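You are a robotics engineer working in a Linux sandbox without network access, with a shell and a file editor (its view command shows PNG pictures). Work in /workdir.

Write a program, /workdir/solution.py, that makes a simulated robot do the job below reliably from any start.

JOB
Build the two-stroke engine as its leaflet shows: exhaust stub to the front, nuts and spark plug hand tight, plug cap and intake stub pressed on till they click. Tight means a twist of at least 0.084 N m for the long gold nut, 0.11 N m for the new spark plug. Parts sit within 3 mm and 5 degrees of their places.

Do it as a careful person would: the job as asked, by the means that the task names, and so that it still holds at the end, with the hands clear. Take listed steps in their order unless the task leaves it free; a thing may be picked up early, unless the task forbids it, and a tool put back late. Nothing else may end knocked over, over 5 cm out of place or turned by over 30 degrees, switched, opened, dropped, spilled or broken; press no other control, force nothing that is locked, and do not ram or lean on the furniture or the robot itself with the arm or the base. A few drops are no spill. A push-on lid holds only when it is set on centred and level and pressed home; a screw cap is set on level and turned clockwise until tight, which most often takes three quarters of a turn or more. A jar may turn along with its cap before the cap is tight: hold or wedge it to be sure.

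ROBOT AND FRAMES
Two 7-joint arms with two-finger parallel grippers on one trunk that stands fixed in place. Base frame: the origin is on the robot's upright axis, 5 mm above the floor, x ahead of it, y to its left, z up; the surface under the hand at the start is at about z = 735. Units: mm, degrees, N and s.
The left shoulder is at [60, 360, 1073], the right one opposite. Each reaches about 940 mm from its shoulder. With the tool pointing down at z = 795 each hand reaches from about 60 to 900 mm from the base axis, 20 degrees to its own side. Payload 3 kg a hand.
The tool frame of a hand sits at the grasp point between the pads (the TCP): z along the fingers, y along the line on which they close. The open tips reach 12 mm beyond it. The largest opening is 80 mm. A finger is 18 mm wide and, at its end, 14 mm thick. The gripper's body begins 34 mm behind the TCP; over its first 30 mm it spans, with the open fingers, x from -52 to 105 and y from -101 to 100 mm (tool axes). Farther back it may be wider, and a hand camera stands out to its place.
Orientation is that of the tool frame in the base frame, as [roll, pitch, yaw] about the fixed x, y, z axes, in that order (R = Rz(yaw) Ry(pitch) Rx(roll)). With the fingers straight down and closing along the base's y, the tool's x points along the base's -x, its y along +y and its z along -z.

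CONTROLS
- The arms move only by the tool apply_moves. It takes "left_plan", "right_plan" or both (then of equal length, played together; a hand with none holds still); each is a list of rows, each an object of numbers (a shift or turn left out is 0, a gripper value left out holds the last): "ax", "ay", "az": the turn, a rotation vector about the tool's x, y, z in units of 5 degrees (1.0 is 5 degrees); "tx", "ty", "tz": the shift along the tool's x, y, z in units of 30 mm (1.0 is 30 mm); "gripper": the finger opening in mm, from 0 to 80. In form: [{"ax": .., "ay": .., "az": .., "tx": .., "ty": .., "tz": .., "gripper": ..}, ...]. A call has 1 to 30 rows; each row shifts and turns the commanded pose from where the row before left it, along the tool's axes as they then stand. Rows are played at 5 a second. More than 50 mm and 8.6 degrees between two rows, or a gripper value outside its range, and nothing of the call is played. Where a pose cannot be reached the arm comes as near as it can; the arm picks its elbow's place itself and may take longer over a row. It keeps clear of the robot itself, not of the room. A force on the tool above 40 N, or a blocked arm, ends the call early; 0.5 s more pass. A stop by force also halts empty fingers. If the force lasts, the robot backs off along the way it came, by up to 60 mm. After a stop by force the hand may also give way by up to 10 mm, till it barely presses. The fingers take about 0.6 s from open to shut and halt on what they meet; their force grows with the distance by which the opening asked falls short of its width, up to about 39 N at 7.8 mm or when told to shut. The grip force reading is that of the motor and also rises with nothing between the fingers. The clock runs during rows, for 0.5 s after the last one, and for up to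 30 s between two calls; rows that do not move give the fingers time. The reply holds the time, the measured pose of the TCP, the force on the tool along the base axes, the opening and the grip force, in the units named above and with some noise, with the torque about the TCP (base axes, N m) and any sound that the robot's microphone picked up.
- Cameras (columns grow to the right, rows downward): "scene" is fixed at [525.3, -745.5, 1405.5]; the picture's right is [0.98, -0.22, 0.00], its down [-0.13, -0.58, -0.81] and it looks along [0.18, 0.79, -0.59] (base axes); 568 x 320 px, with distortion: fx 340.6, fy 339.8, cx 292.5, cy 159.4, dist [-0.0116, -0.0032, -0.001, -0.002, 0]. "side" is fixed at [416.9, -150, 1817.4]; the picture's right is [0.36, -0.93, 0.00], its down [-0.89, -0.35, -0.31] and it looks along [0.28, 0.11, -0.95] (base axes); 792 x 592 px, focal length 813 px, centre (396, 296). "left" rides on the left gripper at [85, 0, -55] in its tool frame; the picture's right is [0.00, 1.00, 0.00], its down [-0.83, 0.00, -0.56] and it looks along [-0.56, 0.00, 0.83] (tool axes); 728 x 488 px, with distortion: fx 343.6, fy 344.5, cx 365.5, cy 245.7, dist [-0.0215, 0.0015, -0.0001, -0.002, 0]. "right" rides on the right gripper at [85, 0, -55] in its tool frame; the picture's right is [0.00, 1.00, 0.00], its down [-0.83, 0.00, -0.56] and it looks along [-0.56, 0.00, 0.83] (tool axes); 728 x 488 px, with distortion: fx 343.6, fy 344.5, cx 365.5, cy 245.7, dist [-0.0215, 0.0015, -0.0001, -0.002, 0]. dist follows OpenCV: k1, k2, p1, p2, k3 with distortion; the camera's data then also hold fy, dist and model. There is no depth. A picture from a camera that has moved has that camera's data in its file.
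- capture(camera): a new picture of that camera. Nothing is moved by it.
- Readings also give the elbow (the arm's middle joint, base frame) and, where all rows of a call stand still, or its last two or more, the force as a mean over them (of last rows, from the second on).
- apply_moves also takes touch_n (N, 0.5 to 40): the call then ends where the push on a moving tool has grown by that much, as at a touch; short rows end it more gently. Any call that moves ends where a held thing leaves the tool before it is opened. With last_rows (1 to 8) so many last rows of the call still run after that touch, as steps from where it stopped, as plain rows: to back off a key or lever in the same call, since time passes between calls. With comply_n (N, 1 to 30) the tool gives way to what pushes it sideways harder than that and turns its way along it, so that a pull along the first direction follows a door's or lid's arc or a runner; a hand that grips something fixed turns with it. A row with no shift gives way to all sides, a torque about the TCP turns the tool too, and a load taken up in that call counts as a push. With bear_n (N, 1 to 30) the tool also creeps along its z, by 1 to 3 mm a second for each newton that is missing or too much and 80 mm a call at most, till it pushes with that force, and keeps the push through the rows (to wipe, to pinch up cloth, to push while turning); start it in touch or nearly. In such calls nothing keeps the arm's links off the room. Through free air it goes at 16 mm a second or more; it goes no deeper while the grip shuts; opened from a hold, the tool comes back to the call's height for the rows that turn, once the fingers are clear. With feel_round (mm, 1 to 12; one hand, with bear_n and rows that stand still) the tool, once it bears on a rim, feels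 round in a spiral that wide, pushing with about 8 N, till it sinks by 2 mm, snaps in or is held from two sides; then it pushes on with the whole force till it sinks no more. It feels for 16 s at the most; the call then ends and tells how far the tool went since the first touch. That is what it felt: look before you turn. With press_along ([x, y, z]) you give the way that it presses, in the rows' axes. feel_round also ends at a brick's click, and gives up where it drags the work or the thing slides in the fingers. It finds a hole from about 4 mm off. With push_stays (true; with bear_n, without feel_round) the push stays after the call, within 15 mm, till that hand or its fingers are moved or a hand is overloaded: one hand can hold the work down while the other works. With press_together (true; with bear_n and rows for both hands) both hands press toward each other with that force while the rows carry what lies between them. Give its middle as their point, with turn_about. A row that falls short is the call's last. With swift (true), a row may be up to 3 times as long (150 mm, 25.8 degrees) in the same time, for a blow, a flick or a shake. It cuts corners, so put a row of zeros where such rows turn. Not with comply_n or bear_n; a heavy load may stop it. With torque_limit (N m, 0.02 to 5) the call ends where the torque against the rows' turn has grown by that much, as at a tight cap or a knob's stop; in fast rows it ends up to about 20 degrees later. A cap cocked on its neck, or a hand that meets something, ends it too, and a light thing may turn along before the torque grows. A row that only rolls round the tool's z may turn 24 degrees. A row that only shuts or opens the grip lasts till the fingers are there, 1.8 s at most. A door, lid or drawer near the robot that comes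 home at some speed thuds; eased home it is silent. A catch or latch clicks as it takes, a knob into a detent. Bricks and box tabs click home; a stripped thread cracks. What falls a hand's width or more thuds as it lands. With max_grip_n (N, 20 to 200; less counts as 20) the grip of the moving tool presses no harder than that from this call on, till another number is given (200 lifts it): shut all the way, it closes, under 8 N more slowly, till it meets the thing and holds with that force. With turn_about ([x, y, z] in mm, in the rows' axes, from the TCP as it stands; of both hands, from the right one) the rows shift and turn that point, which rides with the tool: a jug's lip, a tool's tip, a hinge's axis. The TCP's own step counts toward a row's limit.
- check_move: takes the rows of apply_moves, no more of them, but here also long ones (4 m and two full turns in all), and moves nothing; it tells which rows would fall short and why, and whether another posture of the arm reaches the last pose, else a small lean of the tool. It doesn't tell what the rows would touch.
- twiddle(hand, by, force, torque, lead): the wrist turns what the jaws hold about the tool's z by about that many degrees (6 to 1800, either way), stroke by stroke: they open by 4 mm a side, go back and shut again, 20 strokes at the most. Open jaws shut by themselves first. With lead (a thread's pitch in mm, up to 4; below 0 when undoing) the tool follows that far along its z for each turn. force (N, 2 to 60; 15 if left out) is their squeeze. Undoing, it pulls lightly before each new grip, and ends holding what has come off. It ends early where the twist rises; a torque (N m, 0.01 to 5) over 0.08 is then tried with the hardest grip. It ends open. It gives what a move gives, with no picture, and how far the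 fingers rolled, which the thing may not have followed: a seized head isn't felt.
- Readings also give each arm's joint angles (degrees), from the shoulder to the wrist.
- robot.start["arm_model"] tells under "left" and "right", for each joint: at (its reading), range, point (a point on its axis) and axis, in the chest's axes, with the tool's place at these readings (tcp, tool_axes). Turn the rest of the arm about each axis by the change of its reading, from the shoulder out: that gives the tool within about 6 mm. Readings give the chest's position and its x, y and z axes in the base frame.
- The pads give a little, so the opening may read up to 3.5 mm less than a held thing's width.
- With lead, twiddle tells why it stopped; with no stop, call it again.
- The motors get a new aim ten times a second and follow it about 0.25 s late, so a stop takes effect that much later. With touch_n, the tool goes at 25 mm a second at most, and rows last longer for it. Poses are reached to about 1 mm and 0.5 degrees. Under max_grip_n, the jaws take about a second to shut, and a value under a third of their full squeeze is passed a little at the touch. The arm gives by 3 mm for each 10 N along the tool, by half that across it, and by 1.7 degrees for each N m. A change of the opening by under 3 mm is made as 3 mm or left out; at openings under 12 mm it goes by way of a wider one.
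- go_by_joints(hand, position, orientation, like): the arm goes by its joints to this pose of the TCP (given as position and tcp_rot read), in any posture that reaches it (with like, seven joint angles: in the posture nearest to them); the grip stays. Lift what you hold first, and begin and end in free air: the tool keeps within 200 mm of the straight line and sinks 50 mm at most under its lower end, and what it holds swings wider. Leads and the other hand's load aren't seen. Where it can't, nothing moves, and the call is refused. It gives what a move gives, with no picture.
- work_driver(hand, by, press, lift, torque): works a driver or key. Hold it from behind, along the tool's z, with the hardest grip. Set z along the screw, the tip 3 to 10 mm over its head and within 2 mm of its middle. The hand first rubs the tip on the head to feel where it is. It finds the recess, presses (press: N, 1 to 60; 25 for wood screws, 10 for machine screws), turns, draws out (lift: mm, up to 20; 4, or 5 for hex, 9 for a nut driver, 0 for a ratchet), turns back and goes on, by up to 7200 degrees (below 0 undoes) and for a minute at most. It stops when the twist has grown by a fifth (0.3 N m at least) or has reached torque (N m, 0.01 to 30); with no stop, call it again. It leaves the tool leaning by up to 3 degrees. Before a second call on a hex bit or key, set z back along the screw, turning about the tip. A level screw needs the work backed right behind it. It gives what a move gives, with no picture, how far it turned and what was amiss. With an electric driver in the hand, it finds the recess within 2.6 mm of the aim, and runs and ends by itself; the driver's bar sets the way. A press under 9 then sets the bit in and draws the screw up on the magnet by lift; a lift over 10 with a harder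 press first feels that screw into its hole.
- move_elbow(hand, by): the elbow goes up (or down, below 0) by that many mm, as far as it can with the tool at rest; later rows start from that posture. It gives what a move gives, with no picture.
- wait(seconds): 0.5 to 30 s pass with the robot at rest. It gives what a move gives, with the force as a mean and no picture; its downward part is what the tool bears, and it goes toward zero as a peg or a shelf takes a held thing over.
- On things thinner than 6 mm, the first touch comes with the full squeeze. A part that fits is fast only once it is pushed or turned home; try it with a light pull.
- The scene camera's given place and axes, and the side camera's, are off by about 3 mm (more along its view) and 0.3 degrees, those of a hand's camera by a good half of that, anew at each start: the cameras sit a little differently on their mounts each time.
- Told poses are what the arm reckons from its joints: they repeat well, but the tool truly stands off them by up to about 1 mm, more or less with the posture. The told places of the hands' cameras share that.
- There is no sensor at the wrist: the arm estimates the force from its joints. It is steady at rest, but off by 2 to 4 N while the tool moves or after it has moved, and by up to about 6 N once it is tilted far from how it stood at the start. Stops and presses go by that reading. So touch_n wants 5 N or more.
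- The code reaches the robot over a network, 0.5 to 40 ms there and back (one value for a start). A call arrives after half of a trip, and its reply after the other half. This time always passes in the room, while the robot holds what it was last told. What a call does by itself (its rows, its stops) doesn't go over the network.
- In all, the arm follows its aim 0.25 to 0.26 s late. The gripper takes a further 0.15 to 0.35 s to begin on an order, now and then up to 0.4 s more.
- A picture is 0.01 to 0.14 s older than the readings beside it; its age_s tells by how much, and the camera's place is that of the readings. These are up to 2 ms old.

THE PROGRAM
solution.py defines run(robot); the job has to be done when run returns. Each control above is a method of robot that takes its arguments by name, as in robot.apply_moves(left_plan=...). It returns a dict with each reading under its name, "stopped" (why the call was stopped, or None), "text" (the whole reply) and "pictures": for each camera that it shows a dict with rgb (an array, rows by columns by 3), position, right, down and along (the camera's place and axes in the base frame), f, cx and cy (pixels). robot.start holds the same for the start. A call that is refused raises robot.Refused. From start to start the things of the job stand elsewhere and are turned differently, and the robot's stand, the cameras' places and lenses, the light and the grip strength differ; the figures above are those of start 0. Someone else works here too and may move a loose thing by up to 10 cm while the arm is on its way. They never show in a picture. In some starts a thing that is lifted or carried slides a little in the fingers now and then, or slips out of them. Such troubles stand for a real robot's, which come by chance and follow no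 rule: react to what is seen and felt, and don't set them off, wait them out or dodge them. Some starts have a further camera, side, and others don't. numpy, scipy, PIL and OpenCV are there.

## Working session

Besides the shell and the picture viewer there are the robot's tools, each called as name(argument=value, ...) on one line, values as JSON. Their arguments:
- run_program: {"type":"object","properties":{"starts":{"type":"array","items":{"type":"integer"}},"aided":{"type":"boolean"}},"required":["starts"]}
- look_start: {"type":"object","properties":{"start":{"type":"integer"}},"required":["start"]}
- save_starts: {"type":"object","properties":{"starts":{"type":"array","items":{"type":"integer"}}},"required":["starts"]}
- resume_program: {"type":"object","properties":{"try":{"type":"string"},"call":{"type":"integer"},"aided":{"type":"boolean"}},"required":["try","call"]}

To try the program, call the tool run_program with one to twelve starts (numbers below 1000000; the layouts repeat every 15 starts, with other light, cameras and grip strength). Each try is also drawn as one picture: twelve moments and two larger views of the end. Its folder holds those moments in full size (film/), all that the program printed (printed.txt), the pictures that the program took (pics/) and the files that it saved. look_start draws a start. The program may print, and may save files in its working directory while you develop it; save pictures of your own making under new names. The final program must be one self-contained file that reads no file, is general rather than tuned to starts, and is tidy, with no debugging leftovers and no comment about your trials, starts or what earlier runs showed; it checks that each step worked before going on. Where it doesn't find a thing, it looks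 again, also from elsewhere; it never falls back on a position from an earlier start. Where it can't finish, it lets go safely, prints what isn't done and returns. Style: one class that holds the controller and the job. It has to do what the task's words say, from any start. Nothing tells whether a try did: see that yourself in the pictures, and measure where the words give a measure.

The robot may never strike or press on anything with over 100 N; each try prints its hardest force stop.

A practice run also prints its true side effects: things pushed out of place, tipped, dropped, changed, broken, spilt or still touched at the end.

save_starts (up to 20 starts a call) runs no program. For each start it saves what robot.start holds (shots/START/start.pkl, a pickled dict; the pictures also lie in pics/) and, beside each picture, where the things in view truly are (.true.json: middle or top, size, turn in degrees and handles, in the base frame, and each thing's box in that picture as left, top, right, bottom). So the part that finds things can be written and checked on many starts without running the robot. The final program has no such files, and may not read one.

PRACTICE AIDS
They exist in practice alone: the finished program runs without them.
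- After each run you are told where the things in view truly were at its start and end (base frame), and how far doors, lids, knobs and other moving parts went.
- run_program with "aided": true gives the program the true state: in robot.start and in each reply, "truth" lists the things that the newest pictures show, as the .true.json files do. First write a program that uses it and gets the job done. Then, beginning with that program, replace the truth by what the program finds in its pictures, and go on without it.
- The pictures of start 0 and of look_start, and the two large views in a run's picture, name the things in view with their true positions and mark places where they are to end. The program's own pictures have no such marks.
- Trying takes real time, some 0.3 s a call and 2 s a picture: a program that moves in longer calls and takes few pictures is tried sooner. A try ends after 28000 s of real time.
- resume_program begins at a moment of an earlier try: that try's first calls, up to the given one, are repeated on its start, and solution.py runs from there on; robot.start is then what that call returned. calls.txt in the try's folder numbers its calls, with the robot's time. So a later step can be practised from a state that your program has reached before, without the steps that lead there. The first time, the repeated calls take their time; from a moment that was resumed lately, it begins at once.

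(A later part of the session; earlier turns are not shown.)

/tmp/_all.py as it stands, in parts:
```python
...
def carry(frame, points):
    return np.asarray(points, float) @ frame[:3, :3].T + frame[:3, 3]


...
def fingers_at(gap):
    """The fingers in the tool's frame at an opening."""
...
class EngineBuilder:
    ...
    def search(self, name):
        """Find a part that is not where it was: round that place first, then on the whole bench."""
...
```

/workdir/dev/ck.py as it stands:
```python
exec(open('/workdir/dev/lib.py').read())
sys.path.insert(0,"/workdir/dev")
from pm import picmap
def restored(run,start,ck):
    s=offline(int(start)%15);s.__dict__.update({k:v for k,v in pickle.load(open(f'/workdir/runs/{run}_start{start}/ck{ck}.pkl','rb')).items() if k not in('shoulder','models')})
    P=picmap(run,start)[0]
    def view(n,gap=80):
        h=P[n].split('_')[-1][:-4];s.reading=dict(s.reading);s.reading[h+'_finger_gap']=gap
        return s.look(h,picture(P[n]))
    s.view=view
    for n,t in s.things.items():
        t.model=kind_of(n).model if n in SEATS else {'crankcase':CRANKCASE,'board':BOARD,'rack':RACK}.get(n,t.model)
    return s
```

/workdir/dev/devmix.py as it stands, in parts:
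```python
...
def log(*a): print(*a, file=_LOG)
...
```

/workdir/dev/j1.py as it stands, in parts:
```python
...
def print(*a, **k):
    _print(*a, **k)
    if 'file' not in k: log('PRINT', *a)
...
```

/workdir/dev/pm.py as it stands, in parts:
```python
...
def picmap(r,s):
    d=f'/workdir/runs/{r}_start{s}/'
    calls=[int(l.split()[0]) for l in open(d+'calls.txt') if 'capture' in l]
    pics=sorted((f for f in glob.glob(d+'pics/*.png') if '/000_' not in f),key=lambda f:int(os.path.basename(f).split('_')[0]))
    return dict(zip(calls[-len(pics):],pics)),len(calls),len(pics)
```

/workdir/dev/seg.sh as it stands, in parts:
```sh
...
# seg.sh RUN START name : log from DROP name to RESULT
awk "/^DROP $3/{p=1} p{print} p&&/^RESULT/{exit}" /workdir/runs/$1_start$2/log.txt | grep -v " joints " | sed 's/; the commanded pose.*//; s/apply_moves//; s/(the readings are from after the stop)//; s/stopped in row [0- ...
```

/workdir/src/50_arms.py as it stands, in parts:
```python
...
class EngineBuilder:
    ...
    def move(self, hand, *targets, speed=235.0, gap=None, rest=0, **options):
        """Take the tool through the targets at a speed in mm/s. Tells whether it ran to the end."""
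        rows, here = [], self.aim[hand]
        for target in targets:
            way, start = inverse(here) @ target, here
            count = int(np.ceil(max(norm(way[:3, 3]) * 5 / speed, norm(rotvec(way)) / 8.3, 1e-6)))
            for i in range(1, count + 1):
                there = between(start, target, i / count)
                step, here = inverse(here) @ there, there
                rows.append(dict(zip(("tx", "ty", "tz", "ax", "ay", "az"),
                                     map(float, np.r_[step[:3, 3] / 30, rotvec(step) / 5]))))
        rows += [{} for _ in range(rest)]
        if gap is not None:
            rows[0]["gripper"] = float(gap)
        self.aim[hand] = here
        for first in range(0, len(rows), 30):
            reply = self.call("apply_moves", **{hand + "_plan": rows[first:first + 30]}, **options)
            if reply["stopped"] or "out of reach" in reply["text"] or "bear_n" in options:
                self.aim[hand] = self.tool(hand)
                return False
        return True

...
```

View /workdir/view/a.png

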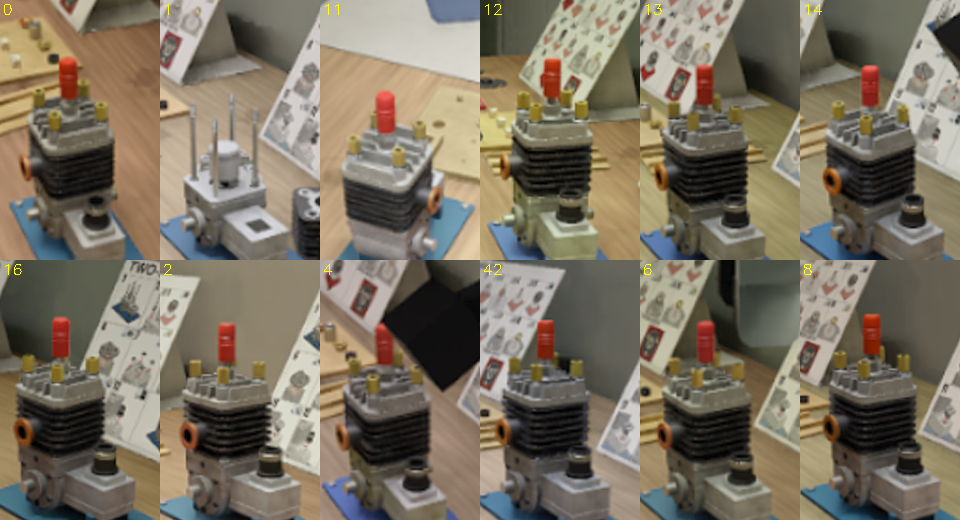

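```bash
cd /workdir/dev && export OMP_NUM_THREADS=1; python3 - <<'EOF'
exec(open('/workdir/dev/f0.py').read())
R=[]
for d in sorted(glob.glob('/workdir/runs/031_start*')):
    st=d.split('start')[1];ck=min(int(f.split('ck')[-1][:-4]) for f in glob.glob(d+'/ck*.pkl'));s=restored('031',st,ck);prev=None;P=picmap('031',st)[0]
    for l in open(d+'/log.txt'):
        if "'bear_n': 12" in l:
            p=np.array(eval(re.search(r' p(\[.*?\])',l)[1]));n=int(l.split()[0][1:]);T=s.view(max(k for k in P if k<n)).tool
        if l.startswith(' worked'):
            h=[float(a) for a,b in eval(l[8:])];k=int(np.argmax(h)) if prev is None else 1-prev;prev=k
            tip=carry(T,fingers_at(10).skin)[:,2].min()-s.bench;R.append((h[k],round(tip,1),round(tip+p[2]-T[2,3],1)))
print(*[f'{a}:{b}>{c}' for a,b,c in sorted(R)])
EOF
cd ..; for i in 0 14 4; do grep -a -B2 -A1 "passed its limit" runs/031_start$i/log.txt | sed 's/; the commanded pose.*//; s/apply_moves//; s/(the readings are from after the stop)//; s/stopped in row//; s/([a-z]* hand): the force on the tool passed its limit//; s/  */ /g; s/.press_along.*\]}//' | cut -c1-150 | head -14; echo; done
```

```text
87.1:92.3>92.7 87.3:91.4>91.6 87.7:93.0>93.1 87.8:91.9>91.9 87.8:92.5>92.3 87.8:93.9>92.5 87.9:91.3>91.5 87.9:91.4>91.6 87.9:92.7>92.0 88.0:93.8>93.5 88.1:91.7>91.9 88.1:92.5>92.1 88.1:93.2>92.5 88.1:93.6>93.0 88.7:92.6>91.9 88.8:92.7>91.4 88.9:92.8>91.8 89.1:93.5>92.3 89.1:93.9>92.8 89.8:92.1>92.2 89.8:92.9>92.3 90.0:92.0>92.2 90.3:92.4>92.3
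PLAN dowel 2 right c16 det1 tilt 10 grip 9 w10.5 yaw -173 turn -69 span 714 open 22 CRAMPED swivel 37 7s
 #152 joints right [ 4. 71. 40. 48. -31. 77. 26.] [ 26. 5. -42. -13. 19. -12. -40.]
 #152 go_by_joints right {} p[794.2, 5.3, 817.3] F[0.7, -1.0, -0.6] gap 20.3/0.1 stopped at 69 N 
 at [764.9 -50.27 735.11] yaw 5.86 tilt 0.00 score 0.86 n 315 turn err 9.2

 hold #707 [-30.32 -0.11 -31.7 ] r[-0.78 49.95 -1.1 ] 0.53/188 firm 10.3
 line_up ('[ -0.93 0.07 175.49] r[ -0. -0. 119.9]', 'drop 0.0')
 #709 right {'touch_n': 6} p[611.0, 166.4, 962.6] F[-1.3, -5.2, 3.7] gap 10.4/30.9 2 at 62 N 
 lower True 4.5 [-1.37 -0.35 0.81] r[-0.11 -0.05 0.14]
--
 #846 right {'touch_n': 6} p[630.8, 89.1, 850.6] F[0.4, -0.6, 3.1] gap 26.2/31.8 2 (right hand): TOUCH
 lower True 3.6 [ 0.29 -0.87 1.94] r[ 0.01 -0.3 0.18]
 #847 right {'bear_n': 30,  p[630.8, 88.8, 847.1] F[-0.5, -0.6, 2.0] gap 26.6/30.9 heard: snap | 5 at 40 N 
 guide #851 h 0.3 [81.11 -0.32 74.52] r[-0.06 0.87 0.18] 0.74/258

 hold #144 [ 0.63 -0.29 -21.82] r[-1.3 33.8 1.16] 0.82/61 LOOSE 9.3
 #146 joints right [ 38. 29. 3. 99. -48. 38. 88.] [ 50. 19. -57. 5. 70. -16. -46.]
 #146 go_by_joints right {} p[632.0, 85.1, 935.4] F[-0.9, 2.1, -1.5] gap 9.0/37.5 stopped at 44 N 
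 hold #148 [ -0.06 -0.25 -23.53] r[-1. 35.07 0.75] 0.81/64 LOOSE 9.0
--
 lower True 6.0 [-13.45 4.88 1.47] r[-0.72 1.85 0.87]
 #670 right {'bear_n': 30,  p[653.6, 49.6, 978.9] F[-5.3, -0.5, 28.4] gap 19.5/38.2 
 #671 right {} p[653.6, 51.0, 973.8] F[-4.9, -1.8, 3.0] gap 19.8/38.2 5 at 49 N 
 hold #673 [ -0.78 -0.45 -36.77] r[-1.21 1.25 0.03] 0.21/82 firm 19.8
--
 lower True 6.0 [-9.11 1.04 0.01] r[-0.23 0.73 0.17]
 #691 right {'bear_n': 30,  p[657.8, 45.5, 978.4] F[-11.5, -10.4, 26.4] gap 19.8/38.1 
 #692 right {} p[658.6, 45.3, 978.2] F[-3.1, -1.5, 3.1] gap 19.8/38.5 5 at 44 N 
 hold #694 [ -8.84 1.41 -41.79] r[ 0.63 15.49 -0.89] 0.49/98 LOOSE 19.8
```

```bash
cd /workdir && ls && wc -l src/* && cat dev/mk.sh && cat src/00_head* src/10_geometry* src/20_parts*
```

```text
__pycache__
dev
old
pics
runs
shots
solution.py
src
start0
view
    27 src/00_head.py
   267 src/10_geometry.py
   103 src/20_parts.py
   312 src/30_vision.py
   123 src/40_kinds.py
   269 src/50_arms.py
   233 src/55_survey.py
   157 src/60_plan.py
   204 src/70_handle.py
   171 src/80_job.py
  1866 total
#!/bin/bash
# mk.sh [dev files]: builds solution.py
cd /workdir; cat src/*.py "$@" > solution.py; python3 -m py_compile solution.py && wc -l solution.py
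"""Builds the two-stroke engine from its leaflet with two arms and their hand cameras."""

import re
from contextlib import suppress
from functools import lru_cache
from itertools import product
from types import SimpleNamespace as Record

import cv2
import numpy as np
from numpy.linalg import norm
from scipy.ndimage import maximum_filter1d
from scipy.spatial import KDTree
from scipy.spatial.transform import Rotation

EDGE_FLOOR = 2.5        # weakest edge that counts, in grey levels a pixel
PIXEL_NOISE = 0.5
SURE = 0.7              # the share of its edges that has to show for a thing to count as found at a glance
FOUND = 0.55            # the share that will do at a closer look
PRESENT = 0.45          # the share that will do where the thing is known to have been
LIKELY = 0.35           # the share that makes a place worth a closer look
LEVEL, ASLANT = 0.02, 6.0   # the degrees by which a fit may tip a part that rests level, or that leans on something
SNUG, HAND_TIGHT = 0.14, 0.2    # twists in N m; the job asks for 0.084 on the nuts and 0.11 on the plug
CLICKS = {"click", "snap"}
HANDS = ("left", "right")
SIDE = {"left": 1.0, "right": -1.0}

# ---------------------------------------------------------------- geometry

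UP = np.array([0.0, 0.0, 1.0])
AXIS = (0.0, 0.0)


def pose(x=0.0, y=0.0, z=0.0, yaw=0.0):
    """A 4x4 frame at a place, turned about the vertical by yaw degrees."""
    c, s = np.cos(np.radians(yaw)), np.sin(np.radians(yaw))
    return np.array([[c, -s, 0, x], [s, c, 0, y], [0, 0, 1, z], [0, 0, 0, 1.0]])


def twist(shift=(0, 0, 0), turn=(0, 0, 0)):
    """A 4x4 frame from a shift and a rotation vector in degrees."""
    frame = np.eye(4)
    frame[:3, :3] = cv2.Rodrigues(np.radians(np.asarray(turn, float)))[0]
    frame[:3, 3] = shift
    return frame


def inverse(frame):
    back = np.eye(4)
    back[:3, :3] = frame[:3, :3].T
    back[:3, 3] = -frame[:3, :3].T @ frame[:3, 3]
    return back


def carry(frame, points):
    return np.asarray(points, float) @ frame[:3, :3].T + frame[:3, 3]


def placed(frames, points):
    """The points as each of the frames carries them."""
    return np.swapaxes(frames[..., :3, :3] @ np.transpose(points) + frames[..., :3, 3:], -1, -2)


def shifted(frames, shifts):
    change = np.zeros(np.shape(shifts)[:-1] + (4, 4))
    change[..., :3, 3] = shifts
    return frames + change


def raised(frames, heights):
    return shifted(frames, np.multiply.outer(heights, UP))


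def turns(period):
    """The frames that turn about the vertical in steps of period degrees."""
    return np.array([pose(yaw=yaw) for yaw in range(0, 360, period)])


def rotvec(frame):
    return Rotation.from_matrix(frame[:3, :3]).as_rotvec(degrees=True)


def yaw_of(frame):
    return np.degrees(np.arctan2(frame[1, 0], frame[0, 0]))


def tilt_of(frame):
    return np.degrees(np.arccos(np.clip(frame[2, 2], -1, 1)))


def wrap(angle, period=360.0):
    return (angle + period / 2) % period - period / 2


def unit(vectors):
    return vectors / np.maximum(norm(vectors, axis=-1, keepdims=True), 1e-9)


def dot(these, those):
    return (these * those).sum(-1)


def angle_between(these, those):
    return np.degrees(np.arccos(np.clip(dot(these, those), -1, 1)))


def between(start, end, share):
    """The frame that lies a share of the way from start to end."""
    frame = start @ twist(turn=rotvec(inverse(start) @ end) * share)
    frame[:3, 3] = start[:3, 3] + (end[:3, 3] - start[:3, 3]) * share
    return frame


# ------------------------------------------------------------------ shapes
# A shape is a set of upright convex prisms (a core polygon grown by a radius)
# and of the edges that a camera can see on them.


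def rect(half_x, half_y, x=0.0, y=0.0):
    return [(x + half_x, y - half_y), (x + half_x, y + half_y),
            (x - half_x, y + half_y), (x - half_x, y - half_y)]


def hexagon(flats):
    angles = np.radians(30 + 60 * np.arange(6))
    return flats / np.sqrt(3) * np.c_[np.cos(angles), np.sin(angles)]


def prism(core, radius, low, high, edges="ts", solid=True):
    """edges names what shows: t(op outline), b(ottom outline), s(ides)."""
    return Record(core=np.array(core, float).reshape(-1, 2), radius=radius,
                  low=low, high=high, edges=edges, solid=solid)


def hole(core, radius, height):
    return prism(core, radius, height, height, "t", solid=False)


def spread(length, step, least=1):
    count = max(least, int(length / step + 0.613))
    return (np.arange(count) + 0.5) / count


def corner_arcs(core):
    """For each corner of a core, the range of directions that it faces."""
    if len(core) == 1:
        return [(0.0, 2 * np.pi)]
    sides = np.roll(core, -1, 0) - core
    facing = np.arctan2(-sides[:, 0], sides[:, 1])
    return [(facing[i - 1], (facing[i] - facing[i - 1]) % (2 * np.pi)) for i in range(len(core))]


def outline(part, step):
    """Points round a prism, with their outward normals."""
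    points, angles = [], []
    for i, (first, sweep) in enumerate(corner_arcs(part.core)):
        corner, following = part.core[i], part.core[(i + 1) % len(part.core)]
        if part.radius > 0:
            shares = spread(part.radius * sweep, step, int(sweep * 2.6))
            points.append(np.tile(corner, (len(shares), 1)))
            angles.append(first + sweep * shares)
        if len(part.core) > 1:
            shares = spread(norm(following - corner), step)
            points.append(corner + shares[:, None] * (following - corner))
            angles.append(np.full(len(shares), first + sweep))
    angles = np.concatenate(angles)
    normals = np.c_[np.cos(angles), np.sin(angles)]
    return np.vstack(points) + part.radius * normals, normals


def faces(part):
    """The planes (normal, offset) that bound a prism, its round sides cut into facets."""
    angles = np.concatenate([first + sweep * np.linspace(0, 1, 2 + int(sweep * 2 * (part.radius > 0)))[1:]
                             for first, sweep in corner_arcs(part.core)])
    normals = np.c_[np.cos(angles), np.sin(angles)]
    offsets = (normals @ part.core.T).max(1) + 0.97 * part.radius
    return np.vstack([np.c_[normals, np.zeros(len(normals)), offsets],
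                      [0, 0, 1, part.high], [0, 0, -1, -part.low]])


def skin(parts, spacing):
    """Points all over the faces of prisms."""
    points = []
    for part in parts:
        rim = np.vstack([outline(part, spacing)[0]] + [part.core] * (part.radius == 0))
        grid = rim.min(0) + list(product(*(size * spread(size, spacing) for size in np.ptp(rim, axis=0))))
        sides = faces(part)[:-2]
        inside = grid[(grid @ sides[:, :2].T < sides[:, 3]).all(1)]
        layers = [(rim, z) for z in np.linspace(part.low, part.high, 2 + int((part.high - part.low) / spacing))]
        layers += [(inside, part.low), (inside, part.high)]
        points += [np.c_[layer, np.full(len(layer), z)] for layer, z in layers]
    return np.vstack(points)


def shape(parts, step):
    """Gathers the level edges of prisms, their bounding planes and points on their skin."""
    solids = [faces(part) for part in parts if part.solid]
    points, tangents = [np.zeros((0, 3))], [np.zeros((0, 3))]
    for part in parts:
        rim, normals = outline(part, step)
        for height in [part.high] * ("t" in part.edges) + [part.low] * ("b" in part.edges):
            edge, shown = np.c_[rim, np.full(len(rim), height)], np.ones(len(rim), bool)
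            for planes in solids * part.solid:
                outside = edge @ planes[:, :3].T - planes[:, 3]
                shown &= (outside[:, :-2].max(1) > -0.05) | (outside[:, -2:].max(1) > 0.01)
            points.append(edge[shown])
            tangents.append(np.c_[-normals[:, 1], normals[:, 0], np.zeros(len(rim))][shown])
    skins = [skin([part], 10) for part in parts if part.solid]
    whole = np.vstack(skins)
    middle = (whole.min(0) + whole.max(0)) / 2
    return Record(parts=parts, step=step, points=np.vstack(points), tangents=np.vstack(tangents), solids=solids,
                  skins=skins, skin=whole, middle=middle, radius=norm(whole - middle, axis=1).max())


def with_rings(model, frame, *radii):
    """A shape with further edges: circles round the z axis of a frame."""
    for radius in radii:
        rim, normals = outline(hole(AXIS, radius, 0), model.step / 2)
        model.points = np.vstack([model.points, rim @ frame[:3, :2].T + frame[:3, 3]])
        model.tangents = np.vstack([model.tangents, (normals[:, ::-1] * [-1, 1]) @ frame[:3, :2].T])
    return model


def edges_from(model, eye):
    """A shape's edge points and tangents, with the upright outlines seen from an eye."""
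    points, tangents = [model.points], [model.tangents]
    for part in model.parts:
        if "s" not in part.edges:
            continue
        heights = part.low + (part.high - part.low) * spread(part.high - part.low, model.step)
        for corner, (first, sweep) in zip(part.core, corner_arcs(part.core)):
            feet = [corner]
            if part.radius > 0:
                to_eye = eye[:2] - corner
                aside = np.arccos(min(1.0, part.radius / max(norm(to_eye), 1e-6)))
                angles = np.arctan2(to_eye[1], to_eye[0]) + np.array([aside, -aside])
                feet = [corner + part.radius * np.array([np.cos(a), np.sin(a)])
                        for a in angles if aside > 0 and (a - first) % (2 * np.pi) <= sweep]
            for foot in feet:
                points.append(np.c_[np.tile(foot, (len(heights), 1)), heights])
                tangents.append(np.tile(UP, (len(heights), 1)))
    return np.vstack(points), np.vstack(tangents)


def hidden_by(solids, points, eye, grow=-0.12):
    """Which points have one of the solids between them and the eye."""
    hidden = np.zeros(len(points), bool)
    for planes in solids:
        room = planes[:, 3] + grow - points @ planes[:, :3].T
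        rate = (eye - points) @ planes[:, :3].T
        rate[np.abs(rate) < 1e-9] = 1e-9
        enter = np.where(rate < 0, room / rate, 0).max(1)
        leave = np.where(rate > 0, room / rate, 1).min(1)
        hidden |= np.maximum(enter, 0) < np.minimum(leave, 1)
    return hidden


# ----------------------------------------------------------------- terrain
# Maps of how high things stand, a cell to the millimetre, with everything grown sideways by a margin.

MAP_CORNER, MAP_SIZE = np.array([150.0, -950.0]), (1050, 1900)
TIGHT, CLOSE, NEAR, WIDE, FAR = 1, 2, 6, 13, 60
ROOM_VALUES = {0: 30, CLOSE: 5, 4: 4, NEAR: 3, 9: 2, WIDE: 1}   # what each further margin is worth in a cramped place
LEAST, ROOMY, AMPLE = (TIGHT, CLOSE, NEAR), (NEAR, NEAR, WIDE), (WIDE, WIDE, FAR)   # for the fingers, palm and arm


def terrain_of(things, bench):
    """A function that gives the map of things on the bench for a margin."""
    blocks = [carry(thing.frame, points) for thing in things for points in thing.model.skins]
    heights = np.full(MAP_SIZE, bench, np.float32)
    for block in sorted(blocks, key=lambda points: points[:, 2].max()):
        cells = np.round(block[:, :2] - MAP_CORNER).astype(np.int32)
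        cv2.fillConvexPoly(heights, cv2.convexHull(cells[:, ::-1].copy()), float(block[:, 2].max()))

    @lru_cache(maxsize=None)
    def grown(margin):
        square = round(0.42 * margin)
        return cv2.dilate(cv2.dilate(heights, np.ones((2 * square + 1,) * 2)),
                          cv2.getStructuringElement(cv2.MORPH_CROSS, (3, 3)), iterations=margin - square)

    return grown


def height_at(heights, points):
    rows, columns = (np.clip(points[..., i] - MAP_CORNER[i] + 0.5, 0, MAP_SIZE[i] - 1).astype(int) for i in (0, 1))
    return heights[rows, columns]


def depth_in(heights, frames, points):
    """For each frame, how far its points would have to rise to be over a map; below 0 where they are."""
    points = placed(frames, points)
    return (height_at(heights, points) - points[..., 2]).max(-1)


# ------------------------------------------------------------------- parts
# Sizes in mm. Each part's origin is the middle of its foot. The crankcase's origin is on the bench
# under the piston, with x toward the intake and y to the back; fitted parts share those axes.

DECK, INTAKE, STUD_TOP = 92.0, 70.0, 197.0
STUDS = [(-28.0, 28.0), (28.0, -28.0), (28.0, 28.0), (-28.0, -28.0)]
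PLAIN_STUDS, DOWEL_STUDS = STUDS[:2], STUDS[2:]
POCKET = (82.0, 0.0)
PEGS = (-75, -25, 25, 75)

CRANKCASE = shape(
    [prism(rect(109.7, 61, 25.05), 0, 0, 7.8, "t"),
     prism(rect(31.35, 31.45), 9.6, DECK - 6, DECK, "t"),
     prism(rect(41, 39), 0, 8, DECK - 6, ""),
     prism(rect(18, 47), 0, 31, 68, ""),
     prism(rect(8, 60), 0, 42, 58, ""),
     prism(rect(36.05, 26.1, 74.05), 0, 26, INTAKE, "t"),
     prism(rect(5, 30, 86), 0, 8, 26, ""),
     prism(AXIS, 19.7, DECK + 12, DECK + 47, "s"),
     prism(AXIS, 12, DECK, DECK + 12, ""),
     hole(AXIS, 19.55, DECK),
     hole(rect(13.8, 11.8, *POCKET), 0, INTAKE)]
    + [hole(stud, 6.1, DECK) for stud in DOWEL_STUDS]
    + [prism(stud, 3.15, DECK, STUD_TOP - 18, "s") for stud in STUDS]
    + [prism(stud, 3.45, STUD_TOP - 18, STUD_TOP - 1.5, "s") for stud in STUDS]
    + [prism((x, y), 5.5, 7.8, 12, "") for x in (-74, 124) for y in (-51, 51)], 3)

BOARD = shape([prism(rect(104.8, 119.8), 0, 0, 14, "t"),
               prism(rect(26, 22, -68, 85.2), 0, 14, 29.7, "t"), hole(rect(14.3, 12, -68, 85.2), 0, 29.7),
               hole((25, 20), 11.9, 14.5)]
              + [prism((x, y), 3, 14, top, "") for x in PEGS for y, top in ((-92, 19), (-40, 28))], 4)
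RACK = shape([prism(rect(50, 100), 0, 0, 5.6, "t")] + [prism(rect(2.5, 100, x), 0, 6, 15.6, "") for x in (-25, 25)]
             + [hole((0, y), 20.85, 17.6) for y in (-55, 55)], 4)
LEAFLET = shape([hole(rect(210, 155, 0, 155), 0, 0)]
                + [prism(rect(210, 5, 0, y), 0, -3, 0, "") for y in range(5, 310, 10)], 6)
TOWER = shape([prism(rect(45, 45), 0, DECK, STUD_TOP + 8), prism(AXIS, 11, DECK, 254)], 20)    # the built engine
BEHIND_CRANKCASE = shape([prism(rect(330, 90, 0, 340), 0, 0, 280, "")], 20)     # kept clear till the leaflet is found


def gasket_shape(dowel_hole):
    return shape([prism(AXIS, 32, 0, 2, "t"), hole(AXIS, 20.85, 2)]
                 + [prism(stud, 10.5, 0, 2, "t") for stud in STUDS]
                 + [hole(stud, 4.3, 2) for stud in PLAIN_STUDS]
                 + [hole(stud, dowel_hole, 2) for stud in DOWEL_STUDS], 2)


BASE_GASKET, HEAD_GASKET = gasket_shape(6.1), gasket_shape(4.3)
DOWEL = shape([prism(AXIS, 5.4, 0.35, 14.65, "tbs"), hole(AXIS, 3.8, 14.8), hole(AXIS, 3.8, 0.2)], 1)
BARREL = shape([prism(rect(28, 28), 16.5, 0, 61.2, "t"), prism(AXIS, 27.8, 61.2, 62, "t"), hole(AXIS, 20.4, 62),
                prism(rect(15, 8, 0, -53), 0, 11, 41, "")]
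               + [prism(stud, 9.3, 61.2, 62, "t") for stud in STUDS]
               + [prism(0.75 * np.array(stud), 7, 61.2, 62, "") for stud in STUDS]
               + [hole(stud, 4.27, 62) for stud in PLAIN_STUDS]
               + [hole(stud, 6.07, 62) for stud in DOWEL_STUDS], 2)
BARREL = with_rings(BARREL, twist((0, -61.5, 26), (90, 0, 0)), 16.6, 9)
HEAD = shape([prism(rect(31.4, 30.4), 12.5, 0, 9.5, "t"), prism(AXIS, 13.5, 9, 25.7, "t"), hole(AXIS, 7.45, 25.5)]
             + [prism(stud, 8.8, 9, 26.1, "t") for stud in STUDS] + [hole(stud, 4.27, 26.1) for stud in STUDS]
             + [prism(rect(1.45, 37.9, x), 0, 9, 25.6, "t") for x in (-15.5, 15.5)]
             + [prism(rect(1.45, 28, x), 0, 9, 25.6, "t") for x in (-42.45, 42.45)]
             + [prism(rect(1.2, 14, 0, y), 0, 9, 24.6, "t") for y in (-27, 27)], 2)
WASHER = shape([prism(AXIS, 8.45, 0.6, 2.4, "tb"), hole(AXIS, 4.1, 2.4), hole(AXIS, 4.1, 0.6)], 1)
NUT = shape([prism(hexagon(13), 0, 0, 18, "tbs"), hole(AXIS, 3.83, 18), hole(AXIS, 3.83, 0)], 1)
PLUG = shape([prism(AXIS, 3, 0, 1.4, ""), prism(AXIS, 6.75, 1.4, 12.2, "bs"), prism(AXIS, 9.7, 12.2, 16.3, "b"),
              prism(hexagon(20.8), 0, 16.3, 26.5, "tbs"), prism(AXIS, 5.55, 26.5, 55, "ts"),
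              prism(AXIS, 2.95, 55, 63, "s"), prism(AXIS, 2, 63, 65, "")], 1)
CAP = shape([prism(AXIS, 10.3, 0, 42.5, "bs"), prism(AXIS, 8.6, 42.5, 45.5, "t")], 1.5)
REED = shape([prism(rect(14.8, 11.8), 6.2, 24.7, 33, "tb"), hole(AXIS, 9, 33),
              prism(rect(13, 8.5), 0, 11, 24.7, ""), prism(rect(13, 1.4), 0, 0, 11, "")], 1.5)
STUB = shape([prism(AXIS, 8.4, 0, 6, ""), prism(AXIS, 16.85, 6, 9, "tb"),
              prism(AXIS, 12.9, 9, 37, "t"), prism(AXIS, 13.55, 25.2, 33.4, "tbs"), hole(AXIS, 9.35, 37)], 1.5)

DOWN = np.diag([-1.0, 1.0, -1.0, 1.0])
PAD, TIP, PAD_HALF = 5.0, 12.2, 8.8     # from the TCP to the pads' best spot and to their ends; half their width
PAD_SPOT = twist((0, 0, PAD))

# Points that lie so deep under the hand's and the arm's surface that no stud can pass between them unnoticed.
PALM_DEPTH, ARM_DEPTH = 3, 7
PALM = skin([prism(rect(18, 100), 0, -100, -37), prism([(10, 0), (0, 75), (-10, 0), (0, -75)], 18, -100, -78),
             prism(rect(14, 13, -35), 0, -77, -45), prism(rect(14, 11, 90), 0, -79, -48),
             prism(rect(28, 4, 47), 0, -97, -63)], 9)
FLANGES = {hand: skin([prism([(22, 0), (5, 72), (-5, 72), (-22, 0)] * np.array(side), 20, -147, -110)], 14)
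           for hand, side in SIDE.items()}
WRIST = skin([prism(AXIS, 38, -76, 100), prism([(0, -17), (0, 17), (-108, 25), (-108, 20)], 20, -44, 44)], 14)
FOREARM = skin([prism([(0, 0), (-110, 0)], 46, 30, 100), prism([(0, 0), (-110, 0)], 39, 100, 124),
                prism([(-90, 0), (-150, 0)], 47, -15, 100), prism([(-190, 0), (-330, 0)], 48, -48, 75)], 14)


@lru_cache(maxsize=None)
def fingers_at(gap):
    """The fingers in the tool's frame at an opening."""
    parts = [prism(rect(wide, (far - near) / 2, 0, side * (gap + near + far) / 2), 0, low, high)
             for wide, near, far, low, high in ((PAD_HALF, 0, 13.5, -5.2, TIP), (10, 8, 20, -16, -5.2),
                                                (10.5, 11, 27, -34, -16)) for side in (1, -1)]
    fingers = shape(parts, 20)
    fingers.skin = np.vstack([skin(parts[:2], 4), skin(parts[2:], 7)])
    return fingers


def plumb_in(tool):
    """The frame between the pads whose z runs the way that a held part would sink."""
    return twist((0, 0, PAD + 2), (0, np.degrees(np.arctan2(-tool[2, 0], -tool[2, 2])), 0))
```

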